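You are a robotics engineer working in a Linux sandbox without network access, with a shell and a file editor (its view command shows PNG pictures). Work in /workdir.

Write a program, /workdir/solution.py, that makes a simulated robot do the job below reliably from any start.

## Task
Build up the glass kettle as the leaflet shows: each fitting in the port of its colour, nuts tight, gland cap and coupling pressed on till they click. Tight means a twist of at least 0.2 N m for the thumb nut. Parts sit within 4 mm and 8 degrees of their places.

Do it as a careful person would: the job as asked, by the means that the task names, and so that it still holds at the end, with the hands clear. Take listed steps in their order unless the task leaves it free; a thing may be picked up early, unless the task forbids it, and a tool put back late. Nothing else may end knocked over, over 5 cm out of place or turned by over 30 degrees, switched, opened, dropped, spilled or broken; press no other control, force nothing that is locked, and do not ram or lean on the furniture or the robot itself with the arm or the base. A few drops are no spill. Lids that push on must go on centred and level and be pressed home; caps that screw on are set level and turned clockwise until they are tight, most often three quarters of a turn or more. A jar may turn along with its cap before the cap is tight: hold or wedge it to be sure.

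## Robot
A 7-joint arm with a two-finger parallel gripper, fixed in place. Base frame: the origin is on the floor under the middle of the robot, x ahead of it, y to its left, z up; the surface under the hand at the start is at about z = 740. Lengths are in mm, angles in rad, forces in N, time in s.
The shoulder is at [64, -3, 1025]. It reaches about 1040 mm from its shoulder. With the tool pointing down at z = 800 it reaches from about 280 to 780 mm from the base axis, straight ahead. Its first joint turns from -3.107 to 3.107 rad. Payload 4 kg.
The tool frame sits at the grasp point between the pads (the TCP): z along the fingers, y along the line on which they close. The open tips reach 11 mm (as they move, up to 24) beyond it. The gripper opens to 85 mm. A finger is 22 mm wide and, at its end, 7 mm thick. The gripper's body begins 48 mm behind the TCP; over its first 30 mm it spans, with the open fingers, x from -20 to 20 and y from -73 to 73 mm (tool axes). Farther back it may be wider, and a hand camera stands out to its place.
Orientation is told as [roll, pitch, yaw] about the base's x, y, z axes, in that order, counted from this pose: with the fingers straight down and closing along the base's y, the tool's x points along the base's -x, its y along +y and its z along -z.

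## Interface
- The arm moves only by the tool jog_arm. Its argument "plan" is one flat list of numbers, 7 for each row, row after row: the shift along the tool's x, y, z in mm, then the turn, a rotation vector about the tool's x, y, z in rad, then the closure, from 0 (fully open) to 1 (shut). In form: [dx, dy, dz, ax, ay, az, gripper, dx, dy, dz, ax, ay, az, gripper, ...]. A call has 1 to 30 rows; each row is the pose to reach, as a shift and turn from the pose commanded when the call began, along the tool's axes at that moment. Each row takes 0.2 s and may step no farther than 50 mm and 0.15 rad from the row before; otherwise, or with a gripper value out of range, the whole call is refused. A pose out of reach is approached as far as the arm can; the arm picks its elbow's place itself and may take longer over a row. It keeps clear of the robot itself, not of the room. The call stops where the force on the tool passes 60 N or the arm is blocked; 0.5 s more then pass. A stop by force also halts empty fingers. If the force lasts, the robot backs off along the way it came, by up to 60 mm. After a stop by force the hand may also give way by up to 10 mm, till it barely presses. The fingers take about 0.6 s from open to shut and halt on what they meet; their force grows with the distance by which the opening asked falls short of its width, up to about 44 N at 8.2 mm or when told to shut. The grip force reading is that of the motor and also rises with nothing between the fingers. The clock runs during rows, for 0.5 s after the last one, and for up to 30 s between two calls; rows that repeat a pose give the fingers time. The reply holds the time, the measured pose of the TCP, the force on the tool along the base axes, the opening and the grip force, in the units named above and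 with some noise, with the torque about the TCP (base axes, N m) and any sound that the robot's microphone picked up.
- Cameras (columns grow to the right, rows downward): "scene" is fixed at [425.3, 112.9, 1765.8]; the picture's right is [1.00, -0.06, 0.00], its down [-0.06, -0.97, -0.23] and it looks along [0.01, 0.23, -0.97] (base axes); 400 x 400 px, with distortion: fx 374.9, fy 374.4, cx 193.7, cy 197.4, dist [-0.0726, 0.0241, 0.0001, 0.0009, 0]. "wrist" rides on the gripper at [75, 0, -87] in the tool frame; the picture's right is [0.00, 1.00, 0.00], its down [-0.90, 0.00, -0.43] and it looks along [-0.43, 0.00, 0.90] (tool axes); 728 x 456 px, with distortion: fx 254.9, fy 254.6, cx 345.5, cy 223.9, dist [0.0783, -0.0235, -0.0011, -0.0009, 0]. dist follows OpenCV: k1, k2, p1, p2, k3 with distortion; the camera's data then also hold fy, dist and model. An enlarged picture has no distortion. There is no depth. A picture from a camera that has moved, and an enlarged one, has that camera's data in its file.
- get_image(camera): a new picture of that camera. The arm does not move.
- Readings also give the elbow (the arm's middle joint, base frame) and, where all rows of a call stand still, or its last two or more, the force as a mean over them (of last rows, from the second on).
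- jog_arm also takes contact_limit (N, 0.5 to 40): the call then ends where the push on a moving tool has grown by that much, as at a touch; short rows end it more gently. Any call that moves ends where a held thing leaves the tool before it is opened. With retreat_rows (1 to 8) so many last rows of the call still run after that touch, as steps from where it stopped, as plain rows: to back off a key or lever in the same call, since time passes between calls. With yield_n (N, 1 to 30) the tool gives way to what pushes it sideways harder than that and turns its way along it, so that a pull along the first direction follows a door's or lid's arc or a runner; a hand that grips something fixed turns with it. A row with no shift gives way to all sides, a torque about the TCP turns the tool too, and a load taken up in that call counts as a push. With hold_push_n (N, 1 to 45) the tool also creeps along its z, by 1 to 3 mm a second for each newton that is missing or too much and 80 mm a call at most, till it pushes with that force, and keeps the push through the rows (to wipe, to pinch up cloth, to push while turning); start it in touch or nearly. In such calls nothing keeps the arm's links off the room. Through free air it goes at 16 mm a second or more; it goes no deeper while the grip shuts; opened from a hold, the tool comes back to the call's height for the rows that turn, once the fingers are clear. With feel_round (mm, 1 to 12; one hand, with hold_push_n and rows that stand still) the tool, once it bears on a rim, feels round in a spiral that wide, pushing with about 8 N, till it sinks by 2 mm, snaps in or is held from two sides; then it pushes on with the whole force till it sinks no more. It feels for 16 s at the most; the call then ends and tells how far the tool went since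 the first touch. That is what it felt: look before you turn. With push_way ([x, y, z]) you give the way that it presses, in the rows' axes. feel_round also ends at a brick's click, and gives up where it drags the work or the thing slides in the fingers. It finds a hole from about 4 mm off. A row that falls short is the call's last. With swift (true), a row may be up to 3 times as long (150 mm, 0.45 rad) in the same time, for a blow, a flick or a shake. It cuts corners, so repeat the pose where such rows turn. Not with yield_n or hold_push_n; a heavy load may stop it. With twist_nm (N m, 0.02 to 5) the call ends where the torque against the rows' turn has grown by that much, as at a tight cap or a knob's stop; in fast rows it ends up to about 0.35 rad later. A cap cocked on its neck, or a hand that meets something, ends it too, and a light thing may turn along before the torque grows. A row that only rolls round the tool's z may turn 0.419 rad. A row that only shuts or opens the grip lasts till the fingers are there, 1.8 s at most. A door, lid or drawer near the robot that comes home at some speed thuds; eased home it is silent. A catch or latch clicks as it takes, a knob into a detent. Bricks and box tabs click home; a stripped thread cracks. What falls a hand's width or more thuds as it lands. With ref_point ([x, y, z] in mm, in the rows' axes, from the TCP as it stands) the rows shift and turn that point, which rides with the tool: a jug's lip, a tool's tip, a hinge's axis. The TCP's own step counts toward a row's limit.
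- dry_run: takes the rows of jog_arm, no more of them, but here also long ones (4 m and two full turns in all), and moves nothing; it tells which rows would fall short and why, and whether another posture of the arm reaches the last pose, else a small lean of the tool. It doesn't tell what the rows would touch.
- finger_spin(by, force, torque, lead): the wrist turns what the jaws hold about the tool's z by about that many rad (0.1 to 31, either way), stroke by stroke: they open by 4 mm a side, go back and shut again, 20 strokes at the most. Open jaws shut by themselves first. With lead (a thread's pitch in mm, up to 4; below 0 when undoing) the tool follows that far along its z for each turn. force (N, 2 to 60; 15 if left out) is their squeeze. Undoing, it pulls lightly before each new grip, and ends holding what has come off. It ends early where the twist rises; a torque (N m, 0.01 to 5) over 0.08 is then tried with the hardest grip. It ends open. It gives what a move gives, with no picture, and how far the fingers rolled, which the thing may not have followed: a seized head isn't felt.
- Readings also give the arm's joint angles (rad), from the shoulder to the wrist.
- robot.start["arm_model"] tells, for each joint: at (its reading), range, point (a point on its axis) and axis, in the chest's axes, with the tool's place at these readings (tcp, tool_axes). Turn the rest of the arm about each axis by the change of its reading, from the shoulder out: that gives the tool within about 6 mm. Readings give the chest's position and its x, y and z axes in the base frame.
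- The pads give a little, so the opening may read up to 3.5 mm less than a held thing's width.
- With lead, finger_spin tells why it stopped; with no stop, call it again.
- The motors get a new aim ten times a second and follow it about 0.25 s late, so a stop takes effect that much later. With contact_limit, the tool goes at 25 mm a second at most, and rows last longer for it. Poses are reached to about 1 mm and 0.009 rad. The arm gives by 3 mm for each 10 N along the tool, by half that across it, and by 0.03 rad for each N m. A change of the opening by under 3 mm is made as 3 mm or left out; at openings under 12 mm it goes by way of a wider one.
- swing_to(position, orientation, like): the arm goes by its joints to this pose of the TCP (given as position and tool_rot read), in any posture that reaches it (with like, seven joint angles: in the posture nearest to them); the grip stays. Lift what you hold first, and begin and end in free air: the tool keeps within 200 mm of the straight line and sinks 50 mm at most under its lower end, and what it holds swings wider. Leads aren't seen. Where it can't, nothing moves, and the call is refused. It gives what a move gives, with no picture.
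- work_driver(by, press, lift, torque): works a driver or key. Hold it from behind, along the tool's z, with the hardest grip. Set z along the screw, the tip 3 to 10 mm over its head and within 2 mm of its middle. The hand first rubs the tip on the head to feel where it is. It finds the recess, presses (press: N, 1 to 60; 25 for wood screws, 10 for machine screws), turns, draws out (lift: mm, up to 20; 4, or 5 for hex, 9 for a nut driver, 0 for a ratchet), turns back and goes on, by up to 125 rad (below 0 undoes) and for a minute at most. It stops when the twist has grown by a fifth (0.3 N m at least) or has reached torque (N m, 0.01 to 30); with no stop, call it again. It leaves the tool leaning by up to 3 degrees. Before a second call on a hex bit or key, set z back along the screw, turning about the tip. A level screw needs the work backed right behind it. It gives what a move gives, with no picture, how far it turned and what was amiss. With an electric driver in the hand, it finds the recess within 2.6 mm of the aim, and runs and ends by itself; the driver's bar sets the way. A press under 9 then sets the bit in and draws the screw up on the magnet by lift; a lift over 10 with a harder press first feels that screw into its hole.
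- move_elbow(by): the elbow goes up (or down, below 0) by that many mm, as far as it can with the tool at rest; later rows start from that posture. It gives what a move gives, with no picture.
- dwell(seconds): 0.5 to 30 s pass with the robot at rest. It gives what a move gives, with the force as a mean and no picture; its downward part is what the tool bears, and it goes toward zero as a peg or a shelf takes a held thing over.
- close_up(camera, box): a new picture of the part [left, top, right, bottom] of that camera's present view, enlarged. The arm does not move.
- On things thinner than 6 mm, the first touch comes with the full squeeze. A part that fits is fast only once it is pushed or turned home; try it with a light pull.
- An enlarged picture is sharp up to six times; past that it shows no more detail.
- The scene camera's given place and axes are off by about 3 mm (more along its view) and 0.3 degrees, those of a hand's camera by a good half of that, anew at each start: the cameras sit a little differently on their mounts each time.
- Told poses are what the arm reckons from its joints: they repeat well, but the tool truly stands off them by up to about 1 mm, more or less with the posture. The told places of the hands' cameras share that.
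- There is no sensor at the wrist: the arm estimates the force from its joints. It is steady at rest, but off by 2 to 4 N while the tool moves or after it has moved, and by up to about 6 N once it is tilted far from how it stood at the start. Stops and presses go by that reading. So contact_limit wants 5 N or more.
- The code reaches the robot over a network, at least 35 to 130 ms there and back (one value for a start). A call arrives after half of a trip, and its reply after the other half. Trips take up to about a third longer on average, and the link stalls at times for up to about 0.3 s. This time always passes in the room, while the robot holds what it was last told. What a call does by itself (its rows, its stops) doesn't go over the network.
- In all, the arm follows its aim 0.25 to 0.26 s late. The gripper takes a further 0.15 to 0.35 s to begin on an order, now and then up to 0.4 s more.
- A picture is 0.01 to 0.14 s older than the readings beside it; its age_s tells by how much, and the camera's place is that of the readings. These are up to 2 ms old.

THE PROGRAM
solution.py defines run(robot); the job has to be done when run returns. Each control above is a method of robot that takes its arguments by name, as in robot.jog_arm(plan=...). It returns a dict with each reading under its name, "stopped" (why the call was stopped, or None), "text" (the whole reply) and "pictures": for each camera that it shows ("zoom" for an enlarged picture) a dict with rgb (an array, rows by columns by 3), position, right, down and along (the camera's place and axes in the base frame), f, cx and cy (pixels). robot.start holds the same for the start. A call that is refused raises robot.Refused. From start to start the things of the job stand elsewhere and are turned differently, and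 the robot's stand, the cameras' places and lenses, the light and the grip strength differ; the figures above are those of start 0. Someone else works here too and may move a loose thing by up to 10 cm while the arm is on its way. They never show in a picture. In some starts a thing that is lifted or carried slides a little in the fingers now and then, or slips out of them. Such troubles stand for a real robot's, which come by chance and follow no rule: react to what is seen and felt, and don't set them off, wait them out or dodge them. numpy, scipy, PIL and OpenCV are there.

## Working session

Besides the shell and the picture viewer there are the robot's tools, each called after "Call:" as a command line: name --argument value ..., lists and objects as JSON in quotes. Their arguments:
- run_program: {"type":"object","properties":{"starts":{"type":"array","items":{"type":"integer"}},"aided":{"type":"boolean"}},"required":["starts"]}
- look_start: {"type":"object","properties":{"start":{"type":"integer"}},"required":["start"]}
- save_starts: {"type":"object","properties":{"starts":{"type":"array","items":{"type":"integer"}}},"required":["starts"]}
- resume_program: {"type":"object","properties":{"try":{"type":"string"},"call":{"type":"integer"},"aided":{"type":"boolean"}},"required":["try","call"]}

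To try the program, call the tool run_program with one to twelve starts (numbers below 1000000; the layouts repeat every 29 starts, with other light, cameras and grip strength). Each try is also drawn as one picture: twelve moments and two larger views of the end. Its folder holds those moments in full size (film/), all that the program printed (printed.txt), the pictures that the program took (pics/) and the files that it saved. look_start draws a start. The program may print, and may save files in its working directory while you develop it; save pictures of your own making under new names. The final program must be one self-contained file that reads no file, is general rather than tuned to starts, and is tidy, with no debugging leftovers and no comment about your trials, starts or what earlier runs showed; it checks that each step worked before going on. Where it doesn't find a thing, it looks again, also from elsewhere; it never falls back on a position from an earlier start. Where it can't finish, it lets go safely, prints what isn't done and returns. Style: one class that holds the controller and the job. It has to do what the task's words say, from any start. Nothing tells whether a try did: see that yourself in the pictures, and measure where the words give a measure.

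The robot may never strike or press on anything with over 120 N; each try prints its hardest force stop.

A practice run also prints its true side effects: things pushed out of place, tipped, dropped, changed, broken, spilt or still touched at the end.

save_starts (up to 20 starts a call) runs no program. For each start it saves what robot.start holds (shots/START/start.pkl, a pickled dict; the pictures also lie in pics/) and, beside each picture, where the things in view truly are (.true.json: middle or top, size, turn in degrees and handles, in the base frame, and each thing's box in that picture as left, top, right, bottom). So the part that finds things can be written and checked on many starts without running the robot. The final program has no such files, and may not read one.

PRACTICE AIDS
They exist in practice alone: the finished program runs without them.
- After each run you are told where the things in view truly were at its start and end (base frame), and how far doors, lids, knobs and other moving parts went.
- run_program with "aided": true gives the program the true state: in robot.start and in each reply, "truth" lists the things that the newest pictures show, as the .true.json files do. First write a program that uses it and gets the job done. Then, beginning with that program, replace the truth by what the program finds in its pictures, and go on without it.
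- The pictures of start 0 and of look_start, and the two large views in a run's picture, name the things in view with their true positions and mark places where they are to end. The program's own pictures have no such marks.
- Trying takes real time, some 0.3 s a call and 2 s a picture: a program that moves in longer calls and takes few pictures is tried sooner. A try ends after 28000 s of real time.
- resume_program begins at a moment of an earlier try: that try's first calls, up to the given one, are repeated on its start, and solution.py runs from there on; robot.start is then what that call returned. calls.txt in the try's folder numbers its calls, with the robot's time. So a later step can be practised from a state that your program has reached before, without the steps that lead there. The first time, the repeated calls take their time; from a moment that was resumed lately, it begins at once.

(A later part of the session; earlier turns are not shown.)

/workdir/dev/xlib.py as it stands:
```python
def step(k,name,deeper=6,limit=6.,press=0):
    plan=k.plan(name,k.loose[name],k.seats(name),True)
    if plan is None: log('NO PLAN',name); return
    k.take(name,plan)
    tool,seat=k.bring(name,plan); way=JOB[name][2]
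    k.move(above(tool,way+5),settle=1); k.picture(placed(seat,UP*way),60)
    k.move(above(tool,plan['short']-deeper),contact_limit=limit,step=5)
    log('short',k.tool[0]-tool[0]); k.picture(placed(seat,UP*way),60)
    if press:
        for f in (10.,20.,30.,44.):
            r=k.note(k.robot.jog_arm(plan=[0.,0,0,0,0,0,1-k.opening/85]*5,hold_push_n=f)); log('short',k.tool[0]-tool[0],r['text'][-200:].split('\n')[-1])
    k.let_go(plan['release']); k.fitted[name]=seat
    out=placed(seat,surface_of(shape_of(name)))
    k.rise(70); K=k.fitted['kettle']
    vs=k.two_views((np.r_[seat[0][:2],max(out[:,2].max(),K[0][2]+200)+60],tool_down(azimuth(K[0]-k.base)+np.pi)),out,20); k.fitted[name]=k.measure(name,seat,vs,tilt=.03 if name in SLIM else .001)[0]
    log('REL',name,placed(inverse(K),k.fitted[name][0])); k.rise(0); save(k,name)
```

```bash
cd /workdir && W=250 ./L 018 | grep -vE "^  #[0-9]+ t[0-9]+ (j|swing) [0-9]+  p.*q3 -?[0-9.]+  $"
```

```text
PLAN gland {'cost': 0.73,'on': ([ 0. , 0. ,47.5]),'width': 26,'opening': 48,'lean': 0.0,'end': ([443.8,408.8,922.5]),'short': 0,'release': 48} cpu 0.3
MEASURE gland d [-0.05  0.28 -0.51] tilt 0.0 at [233.91 561.14 793.82] axis [ -0.02   0.   100.  ] support 0.58 cpu 0.2
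  #383 t728 j 1 {'contact_limit': 8.0} p [233.4,560.1,840.4] [0.0,-0.002,-0.667] f [-1.7,-0.2,0.6] tz -0.01 w 48.4 0.1 q3 -0.0  
HELD gland d [ 0.76 -0.9  -0.74] tilt 0.1 [-0.01  0.09  0.01] support 0.38052931739054974
MEASURE plate d [-0.42 -0.25 -0.56] tilt 0.0 at [443.47 408.61 851.44] axis [ -0.05  -0.01 100.  ] support 0.67 cpu 0.3
  #394 t743 j 17 {'contact_limit': 6.0} p [443.7,408.5,920.9] [-0.002,-0.005,-1.571] f [-1.3,1.1,0.8] tz 0.13 w 25.6 43.4 q3 -0.0 stopped in row 17: TOUCH 
short [0.4  0.77 0.21]
MEASURE gland d [-0.17 -0.44 -0.75] tilt 0.0 at [443.29 408.17 873.69] axis [ -0.02   0.01 100.  ] support 0.67 cpu 0.2
REL gland [  0.08  -0.9  133.69]
== state 404 gland
PLAN cap None cpu 0.0
NO PLAN cap
PLAN coupling {'cost': 0.83,'on': ([ 0. , 0. ,29.8]),'width': 22,'opening': 44,'lean': 0.0,'end': ([443.4,408.2,958.4]),'short': 0,'release': 44} cpu 1.4
MEASURE coupling d [ 0.14 -0.05 -0.4 ] tilt 0.0 at [560.27 362.75 738.76] axis [  0.01  -0.01 100.  ] support 0.79 cpu 0.1
  #412 t765 j 1 {'contact_limit': 8.0} p [559.8,362.4,768.3] [0.003,0.0,2.736] f [-1.1,0.1,0.7] tz 0.08 w 44.5 0.0 q3 0.0  
HELD coupling d [-2.58  0.07  2.82] tilt 0.0 [-0.01  0.01 -0.02] support 0.5686996656276407
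MEASURE stirrer d [0.5  0.6  2.63] tilt 0.0 at [443.76 408.72 766.27] axis [  0.06   0.05 100.  ] support 0.63 cpu 0.1
  #421 t776 j 6 {'contact_limit': 6.0} p [445.1,409.4,970.4] [0.0,-0.002,-2.78] f [-2.7,-0.3,3.4] tz -0.03 w 22.0 43.5 q3 -0.2 stopped in row 6: TOUCH 
short [-1.06  0.05  6.57]
  #423 t778 j 5 {'hold_push_n': 10.0} p [445.1,409.6,969.6] [0.0,0.0,-2.78] f [-4.1,-1.6,9.5] tz -0.03 w 22.0 43.1 q3 -0.2  
short [-1.06  0.25  5.77] chest axes: [[1.0,0.0,0.0002],[0.0,1.0,0.0002],[-0.0002,-0.0002,1.0]]
  #424 t779 j 5 {'hold_push_n': 20.0} p [445.0,410.0,965.6] [-0.003,0.0,-2.778] f [-5.8,-2.9,19.6] tz 0.02 w 22.0 43.1 q3 -0.2  
short [-1.16  0.65  1.77] chest axes: [[1.0,0.0,0.0004],[0.0,1.0,0.0003],[-0.0004,-0.0003,1.0]]
  #425 t781 j 5 {'hold_push_n': 30.0} p [445.1,410.2,964.4] [-0.005,0.003,-2.778] f [-6.9,-4.9,29.1] tz 0.01 w 22.0 43.5 q3 -0.2  
short [-1.06  0.85  0.57] chest axes: [[1.0,0.0,0.0006],[0.0,1.0,0.0005],[-0.0006,-0.0005,1.0]]
  #426 t782 j 5 {'hold_push_n': 44.0} p [447.1,411.0,950.6] [-0.007,0.014,-2.78] f [-6.5,-4.2,33.8] tz 0.06 w 21.6 41.1 q3 -0.2  {'heard': 'snap'}
short [  0.94   1.65 -13.23] heard: snap
MEASURE coupling d [ 0.29 -0.24 -0.5 ] tilt 0.1 at [444.15 408.55 930.77] axis [  0.2    0.02 100.  ] support 0.62 cpu 0.1
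REL coupling [  0.43   0.03 190.77]
== state 433 coupling
PLAN pocket {'cost': 2.33,'on': ([ -0.4,-21.2, 88.1]),'width': 24,'opening': 46,'lean': 1.31,'end': ([423.2,362.2,898.1]),'short': 0,'release': 46} cpu 4.0
MEASURE pocket d [-2.42  1.19 -1.41] tilt 2.5 at [306.69 445.05 745.01] axis [34.26 93.49  9.3 ] support 0.73 cpu 0.2
  #441 t804 j 1 {'contact_limit': 8.0} p [336.7,525.5,773.7] [-0.005,-0.167,-1.925] f [-0.8,0.7,0.9] tz 0.15 w 47.2 0.0 q3 -0.0  
  #443 t807 j 4  p [336.5,525.6,804.1] [-0.005,-0.165,-1.925] f [-1.0,0.6,0.7] tz -0.09 w 14.4 0.0 q3 -0.0 stopped in row 4: the held thing left the tool; the commanded pose is now the measured one 
HELD pocket d [ 0.72 -0.28  0.2 ] tilt 0.1 [ 0.   -0.02  0.13] support 0.1092379242543545
MEASURE plate d [ 0.08 -0.27  1.45] tilt 0.0 at [443.97 408.6  853.45] axis [ -0.05  -0.04 100.  ] support 0.82 cpu 0.2
  #452 t824 j 16 {'contact_limit': 6.0} p [423.3,362.0,894.6] [-0.007,1.312,-1.313] f [0.2,0.2,2.2] tz 0.13 w 14.4 0.1 q3 -0.1  
short [-0.33 -0.37 -4.38]
MEASURE pocket d [ 7.63 -0.15  7.55] tilt 1.9 at [425.21 382.55 818.98] axis [ 2.96  1.13 99.95] support 0.59 cpu 0.1
REL pocket [  5.35 -31.85  79.  ]
== state 462 pocket
PLAN thermometer {'cost': 1.61,'on': ([10.3,17.7,91.9]),'width': 34,'opening': 56,'lean': 1.31,'end': ([428.7,363.3,923.1]),'short': 0,'release': 56} cpu 13.9
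MEASURE thermometer d [-0.06 -0.6  -5.16] tilt 3.1 at [367.87 331.63 738.03] axis [-35.27 -91.35  20.28] support 0.45 cpu 0.2
  #470 t862 j 1 {'contact_limit': 8.0} p [341.6,248.8,776.2] [-0.257,0.049,-2.009] f [-1.5,-0.2,0.4] tz -0.01 w 56.4 0.0 q3 -0.0  
HELD thermometer d [-0.6  -0.28 -0.91] tilt 0.5 [ 0.   -0.04 -0.49] support 0.6535855843709653
MEASURE pocket d [1.39 1.43 3.04] tilt 0.0 at [426.6  383.98 822.02] axis [ 2.96  1.13 99.95] support 0.14 cpu 0.1
  #481 t881 j 17 {'contact_limit': 6.0} p [430.6,365.3,970.7] [0.149,-1.299,1.452] f [0.3,0.1,0.9] tz -0.01 w 33.5 42.5 q3 -0.1 stopped in row 9: TOUCH 
short [ 0.01  0.14 44.64]
MEASURE thermometer d [ 3.19 -1.47  4.34] tilt 0.8 at [430.14 382.65 838.35] axis [ 2.61  2.41 99.94] support 0.18 cpu 0.1
REL thermometer [  8.78 -28.28  98.38]
== state 491 thermometer
PLAN funnel {'cost': 1.09,'on': ([ -1.4,-21.1,124.1]),'width': 24,'opening': 46,'lean': 1.31,'end': ([485. ,378.8,968.1]),'short': 0,'release': 46} cpu 3.5
MEASURE funnel d [-0.17 -0.38  0.19] tilt 0.4 at [687.18 174.63 753.58] axis [-25.63  96.57   4.24] support 0.83 cpu 0.3
  #499 t910 j 1 {'contact_limit': 8.0} p [655.2,293.2,779.4] [0.003,0.222,1.836] f [-1.4,0.5,0.9] tz 0.04 w 46.0 0.1 q3 0.1  
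HELD funnel d [ 2.84  0.47 -0.57] tilt 0.4 [-0.    0.36 -0.26] support 0.4857976395299282
MEASURE plate d [ 0.03 -0.2  -0.26] tilt 0.0 at [443.92 408.67 851.74] axis [ -0.08  -0.03 100.  ] support 0.62 cpu 0.1
  #510 t928 j 10 {'contact_limit': 6.0} p [484.9,379.8,971.0] [-0.009,-1.318,1.843] f [-0.7,0.2,0.5] tz -0.05 w 24.1 42.9 q3 -0.1 stopped in row 10: TOUCH 
short [-0.47  0.36  0.86]
MEASURE funnel d [-0.21  0.24  1.06] tilt 0.3 at [479.46 399.36 844.83] axis [ -0.15  -0.58 100.  ] support 0.71 cpu 0.4
REL funnel [ 31.89  18.38 104.81]
== state 520 funnel
PLAN stopper {'cost': 0.91,'on': ([ 0. , 0. ,40.8]),'width': 22,'opening': 44,'lean': 0.0,'end': ([ 479.2, 398.5,1000.6]),'short': 0,'release': 44} cpu 0.4
MEASURE stopper d [ 0.03 -0.06 -1.17] tilt 0.0 at [495.88  98.28 763.38] axis [ -0.01   0.   100.  ] support 0.85 cpu 0.1
  #528 t953 j 1 {'contact_limit': 8.0} p [495.4,98.1,803.7] [0.0,0.0,-0.409] f [-0.7,0.9,0.0] tz 0.12 w 46.0 0.1 q3 -0.0  
HELD stopper d [-0.35  0.05 -0.6 ] tilt 0.2 [-0.01 -0.15 -0.  ] support 0.6744441177930577
MEASURE funnel d [-0.16 -0.15  0.48] tilt 0.0 at [479.29 399.21 845.31] axis [ -0.16  -0.54 100.  ] support 0.65 cpu 0.2
  #539 t974 j 5 {'contact_limit': 6.0} p [479.9,399.0,1006.1] [-0.006,0.007,2.684] f [0.1,-0.3,-0.2] tz 0.03 w 22.0 43.6 q3 0.0 stopped in row 5: TOUCH 
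short [0.22 0.54 5.97]
MEASURE stopper d [0.88 0.46 6.72] tilt 0.0 at [479.99 399.04 967.04] axis [ -0.2  -0.5 100. ] support 0.91 cpu 0.1
REL stopper [ 32.53  18.64 227.01]
== state 549 stopper
PLAN condenser {'cost': 0.83,'on': ([ -0. ,-11.6,129.9]),'width': 24,'opening': 46,'lean': 0.52,'end': ([424.1,450.3,985.9]),'short': 0,'release': 46} cpu 10.5
MEASURE condenser d [ 1.35 -5.57 -1.  ] tilt 0.0 at [595.08  97.93 739.98] axis [ -0.04  -0.07 100.  ] support 0.73 cpu 0.2
  #557 t1006 j 1 {'contact_limit': 8.0} p [601.8,88.5,869.9] [0.003,-0.519,2.213] f [-0.2,-0.2,0.5] tz -0.05 w 44.5 0.0 q3 0.0  
  #561 swing_to REFUSED it found no way there; nothing moved
HELD condenser d [ 0.28 -0.59 -0.24] tilt 0.6 [ 0.01  0.08 -1.14] support 0.6805565162625512
MEASURE plate d [-0.34 -0.28  0.33] tilt 0.0 at [443.55 408.59 852.33] axis [ -0.09  -0.03 100.  ] support 0.50 cpu 0.2
  #571 t1028 j 7 {'contact_limit': 6.0} p [424.5,450.1,986.0] [0.012,-0.52,-0.529] f [-1.6,1.2,0.3] tz -0.08 w 24.1 43.6 q3 -0.0 stopped in row 7: TOUCH 
short [ 0.47  0.42 -0.46]
MEASURE condenser d [-0.94 -0.21 -1.43] tilt 0.3 at [433.33 444.19 854.9 ] axis [  0.33   0.19 100.  ] support 0.73 cpu 0.2
REL condenser [-32.43  17.55 114.89]
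== state 581 condenser
PLAN nozzle {'cost': 1.09,'on': ([ 0. , 0. ,40.8]),'width': 22,'opening': 44,'lean': 0.0,'end': ([ 433.8, 444.5,1007.7]),'short': 0,'release': 44} cpu 0.4
MEASURE nozzle d [ 0.22 -0.07 -0.77] tilt 0.0 at [580.75 183.22 764.06] axis [  0.    -0.01 100.  ] support 0.77 cpu 0.1
  #589 t1054 j 1 {'contact_limit': 8.0} p [580.3,182.7,805.0] [0.004,0.002,-0.67] f [0.1,0.1,0.9] tz -0.09 w 42.8 0.0 q3 -0.0  
HELD nozzle d [-0.56 -0.34  0.23] tilt 0.0 [-0.    0.01  0.01] support 0.6676295219685917
MEASURE condenser d [-0.03  0.44  0.42] tilt 0.0 at [433.29 444.63 855.32] axis [  0.34   0.17 100.  ] support 0.58 cpu 0.2
  #600 t1074 j 6 {'contact_limit': 6.0} p [434.0,445.1,1009.3] [0.005,-0.002,-3.125] f [0.4,-0.7,1.3] tz 0.02 w 21.6 43.4 q3 0.0 stopped in row 6: TOUCH 
short [-0.32 -0.08  0.42]
MEASURE nozzle d [ 0.37 -0.01  0.97] tilt 0.1 at [434.05 444.81 968.28] axis [  0.22   0.09 100.  ] support 0.83 cpu 0.2
REL nozzle [-32.32  18.59 228.28]
== state 610 nozzle
```

```bash
cd /workdir; wc -l dev/*.py; cat build.py; cat L
```

```text
    87 dev/a_geom.py
   119 dev/b_models.py
   106 dev/base0.py
    46 dev/bundle.py
   326 dev/c_vision.py
   216 dev/d_find.py
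    33 dev/dbg.py
    60 dev/devhooks.py
   146 dev/e_scenery.py
   228 dev/f_arm.py
    87 dev/g_look.py
   105 dev/h_job.py
    36 dev/meas.py
    10 dev/show.py
    31 dev/t1.py
    33 dev/t2.py
    10 dev/t3.py
    16 dev/t4.py
    15 dev/t5.py
    26 dev/t6.py
    20 dev/x1.py
    36 dev/x2.py
    20 dev/x3.py
     4 dev/x4.py
    16 dev/xlib.py
  1832 total
import glob,sys,base64,zlib
# usage: build.py [exp.py [state.pkl]]  -> solution.py ; without argument the final program
parts=[open(f).read() for f in sorted(glob.glob('/workdir/dev/[a-h]_*.py'))]
if len(sys.argv)>1:
    state=base64.b64encode(zlib.compress(open(sys.argv[2],'rb').read())) if len(sys.argv)>2 else None
    parts+=['\n\n_STATE=%r\n'%state,open('/workdir/dev/devhooks.py').read(),open('/workdir/dev/xlib.py').read(),open(sys.argv[1]).read()]
else: parts+=[open('/workdir/dev/z_run.py').read()]
open('/workdir/solution.py','w').write(''.join(parts))
#!/bin/bash
# L RUN [grep-args]: condensed log
grep -v " pic " runs/$1*/log.txt | sed -E 's/np\.(float64|int64)\(([^)]*)\)/\2/g; s/array//g; s/ r[0-9]+ / /; s/jog_a/j/; s/, /,/g' | cut -c1-${W:-210}
```

```bash
cd /workdir; cat dev/a_geom.py dev/b_models.py
```

```text
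"""Builds up the glass kettle in the order of its leaflet.

Every part is described as one or more solids of revolution. The hand camera finds the parts by
their colours and measures them by fitting their edges, on the bench, in the fingers and in place.
Lengths are in mm, angles in rad; a pose is a pair (origin, axes) in the base frame.
"""
import itertools
from functools import lru_cache

import cv2
import numpy as np
from scipy import ndimage
from scipy.spatial.transform import Rotation

UP = np.array([0.0, 0.0, 1.0])
TOOL_DOWN = np.diag([-1.0, 1.0, -1.0])
TABLE_Z = 740.0
CAMERA_AT = np.array([75.0, 0.0, -87.5])
CAMERA_LEAN = 0.4454
WRIST_LENGTH = 310.0
OPEN = 85.0


# ---------------------------------------------------------------- geometry

def unit(v):
    v = np.asarray(v, float)
    return v / np.maximum(np.linalg.norm(v, axis=-1, keepdims=True), 1e-12)


def turn(vector):
    """Rotation matrices for rotation vectors."""
    return Rotation.from_rotvec(np.array(vector, float)).as_matrix()


def turn_of(matrix):
    """Rotation vectors for rotation matrices."""
    return Rotation.from_matrix(matrix).as_rotvec()


def heading(angle):
    return np.stack([np.cos(angle), np.sin(angle), np.zeros_like(angle)], -1)


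def azimuth(v):
    return np.arctan2(v[1], v[0])


def wrap(angle):
    return (angle + np.pi) % (2 * np.pi) - np.pi


def angle_between(a, b):
    return np.arccos(np.clip(unit(a) @ unit(b), -1, 1))


def frame(z, x=(0.8, 0.6, 0.01)):
    """Axes with the given z, and x as near to the given one as can be."""
    z = unit(z)
    y = unit(np.cross(z, x))
    return np.stack([np.cross(y, z), y, z], -1)


def tool_down(yaw, lean=0.0):
    """Tool axes with the fingers down; the camera is on the side opposite to yaw."""
    return turn(UP * yaw) @ TOOL_DOWN @ turn([0, lean, 0])


def compose(a, b):
    return a[0] + a[1] @ b[0], a[1] @ b[1]


def inverse(a):
    return -a[1].T @ a[0], a[1].T


def placed(pose, points):
    return pose[0] + np.asarray(points, float) @ pose[1].T


def sphere(count):
    """Evenly spread directions."""
    k = np.arange(count) + 0.5
    z = 1 - 2 * k / count
    return heading(k * np.pi * (3 - 5 ** 0.5)) * np.sqrt(1 - z * z)[:, None] + z[:, None] * UP


# ---------------------------------------------------------------- the parts and the hand

RED, YELLOW, BLUE, GREEN, BLACK, HOLE, WHITE, STEEL, MIRROR, GLASS, COIL, BLADES, AIR = range(13)

STUD_CIRCLE, STUD_TOP = 72.0, 140.0
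STUDS = STUD_CIRCLE * heading(np.radians([90.0, 210.0, 330.0]))
PORTS = dict(zip((RED, YELLOW, BLUE), 37.0 * heading(np.radians([270.0, 30.0, 150.0]))))


def solid(*outline, at=(0.0, 0.0)):
    """Faces (x, y, r0, h0, r1, h1, material) of a solid of revolution.

    The outline lists radius and height, and the material wherever it changes.
    """
    faces, material = [], None
    for a, b in zip(outline, outline[1:]):
        material = a[2] if len(a) > 2 else material
        faces.append((at[0], at[1], a[0], a[1], b[0], b[1] + 0.01 * (a[1] == b[1]), material))
    return faces


SHAPES = {name: np.array(faces, float) for name, faces in {
    "kettle": solid((83, 89.3, BLACK), (83, 95.3), (55.5, 95.3))
    + solid((61.5, 96, GLASS), (61.5, 104), (49.7, 104), (49.7, 92))
    + solid((11, 29, WHITE), (11, 41), (8.3, 41), (5.4, 38), (5.4, 29))
    + sum((solid((4, 95.3, STEEL), (4, 139), (3, 140, WHITE), (0, 140), at=p) for p in STUDS), []),
    "ring": solid((44, 0, RED), (60, 0), (60, 12), (44, 12), (44, 0)),
    "stirrer": solid((0, 0, STEEL), (3, 0), (5, 2), (5, 18, WHITE), (9, 18, BLADES), (9, 19), (25, 19),
                     (25, 35), (9, 35), (9, 36, WHITE), (5, 36, STEEL), (5, 178), (3, 180), (0, 180)),
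    "plate": solid((0, 0, BLACK), (61, 0), (61, 10), (13.4, 10, MIRROR), (13.4, 44, WHITE), (10.7, 44, STEEL),
                   (9.4, 42.8, HOLE), (9.4, 0))
    + sum((solid((4.8, 0, BLACK), (11, 0), (11, 10), (4.8, 10, HOLE), (4.8, 0), (0, 0), at=p)
           for p in STUDS), [])
    + sum((solid((13.4, 10, colour), (13.4, 26), (10.7, 26), (9.4, 24.8), (9.4, 10.1, HOLE), (0, 10.1), at=p)
           for colour, p in PORTS.items()), []),
    "nut": solid((4.1, 0, WHITE), (8, 0, MIRROR), (8, 5, WHITE), (12.4, 5, MIRROR), (12.4, 17, WHITE),
                 (4.1, 17, HOLE), (4.1, 0)),
    "gland": solid((5.4, 0, WHITE), (7.5, 0), (9, 2), (9, 21), (13, 21), (13, 37), (8.6, 37), (8.6, 45),
                   (7.7, 46), (5.4, 46, HOLE), (5.4, 0)),
    "cap": solid((9, 0, BLACK), (13, 0), (13, 13), (12, 14), (5.3, 14, HOLE), (5.3, 10), (9, 10), (9, 0)),
    "coupling": solid((5.2, 15, HOLE), (5.2, 0, GREEN), (11, 0), (11, 22), (0, 22)),
    "pocket": solid((0, 0, STEEL), (3, 0), (5, 2), (5, 46), (7, 46), (9, 49), (9, 68, RED), (12, 68),
                    (12, 84), (4.5, 84), (3, 82, HOLE), (3, 70), (0, 70)),
    "thermometer": solid((0, 0, STEEL), (0.7, 0), (2.5, 4), (2.5, 72), (8, 72), (8, 78), (16, 78), (17, 79),
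                         (17, 89), (16, 90, WHITE), (0, 90)),
    "funnel": solid((0, 0, GLASS), (2.5, 0), (4, 12), (7, 12), (9, 15), (9, 34, YELLOW), (12, 34), (12, 43),
                    (6, 43, GLASS), (6, 60), (17, 72), (17, 103), (12, 111), (12, 129), (8.3, 129), (8.3, 111))
    + sum((solid((17.3, h - 0.4, YELLOW), (17.3, h + 0.8)) for h in (78, 86, 94, 102)), []),
    "stopper": solid((0, 0, YELLOW), (5.5, 0), (7, 2), (7, 14), (11, 14), (11, 28), (9.5, 30), (0, 30)),
    "condenser": solid((6, 0, GLASS), (7, 0), (9, 3), (9, 22, BLUE), (12, 22), (12, 31), (8, 31, GLASS),
                       (16, 38, COIL), (16, 102, GLASS), (12, 107), (12, 126), (8.3, 126), (8.3, 107)),
    "nozzle": solid((2, 0, BLUE), (5.5, 0), (7, 2), (7, 14), (11, 14), (11, 27), (9.2, 29), (4.7, 29),
                    (4.7, 45.5), (3, 49), (2, 49, HOLE), (2, 0)),
}.items()}


def shape_of(name):
    return name.split()[0]


def length_of(shape):
    return round(SHAPES[shape][:, [3, 5]].max(), 1)


def finger_reach(width):
    """How far the finger tips stand beyond the TCP at an opening."""
    return np.sqrt(57.5 ** 2 - (width / 2 - 5.7) ** 2) - 33.0


def hand_boxes(width):
    """The fingers, palm, camera and wrist as boxes (low corner, high corner) in the tool frame."""
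    w, tip, boxes = width / 2, finger_reach(width), []
    for half, thick, near, far in ((11, 8, 0, 38), (8, 14.5, 5, 38), (14, 25, 38, 47), (19.5, 32, 47, 75)):
        boxes += [((-half, w, tip - far), (half, w + thick, tip - near)),
                  ((-half, -w - thick, tip - far), (half, -w, tip - near))]
    return np.array(boxes + [((-20, -73, -104), (20, 73, -48)), ((-38, -38, -260), (38, 38, -103)),
                             ((-55, -20, -121), (-30, 20, -84)), ((38, -14, -125), (98, 14, -84)),
                             ((35, -48, -168), (78, 48, -138)), ((-58, -58, -365), (58, 58, -250))], float)


FINGERS_AND_PALM = slice(9)


def body_of(shape):
    """The faces of a shape, for the kettle with a wall round its stand."""
    return np.vstack([SHAPES[shape]] + [(0, 0, 83, 0, 83, 89, GLASS)] * (shape == "kettle"))


@lru_cache(maxsize=None)
def surface_of(shape):
    """Points a few mm apart all over a shape."""
    points = []
    for x, y, r0, h0, r1, h1, _ in body_of(shape):
        for share in np.linspace(0, 1, int(np.hypot(r1 - r0, h1 - h0) / 6) + 2):
            r, h = r0 + share * (r1 - r0), h0 + share * (h1 - h0)
            count = 4 * int(np.clip(r, 2, 5 + r / 5))
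            points.append([x, y, h] + r * heading(np.arange(count) * 2 * np.pi / count))
    return np.unique(np.vstack(points).round(1), axis=0)


def box_of(shape):
    return np.array([(surface_of(shape).min(0), surface_of(shape).max(0))])


def gap_between(boxes, points, cap=40.0):
    """The least gap between boxes and points; below zero where they overlap."""
    points = points[((points > boxes[:, 0].min(0) - cap) & (points < boxes[:, 1].max(0) + cap)).all(1)][:, None]
    return np.maximum(boxes[:, 0] - points, points - boxes[:, 1]).max(-1).min(initial=cap)


def height_of(pose, boxes):
    """How far boxes at a pose keep above the table."""
    return pose[0][2] + (boxes * pose[1][2]).min(1).sum(-1).min() - TABLE_Z


def clearance(pose, boxes, points):
    return min(gap_between(boxes, (points - pose[0]) @ pose[1]), height_of(pose, boxes))
```

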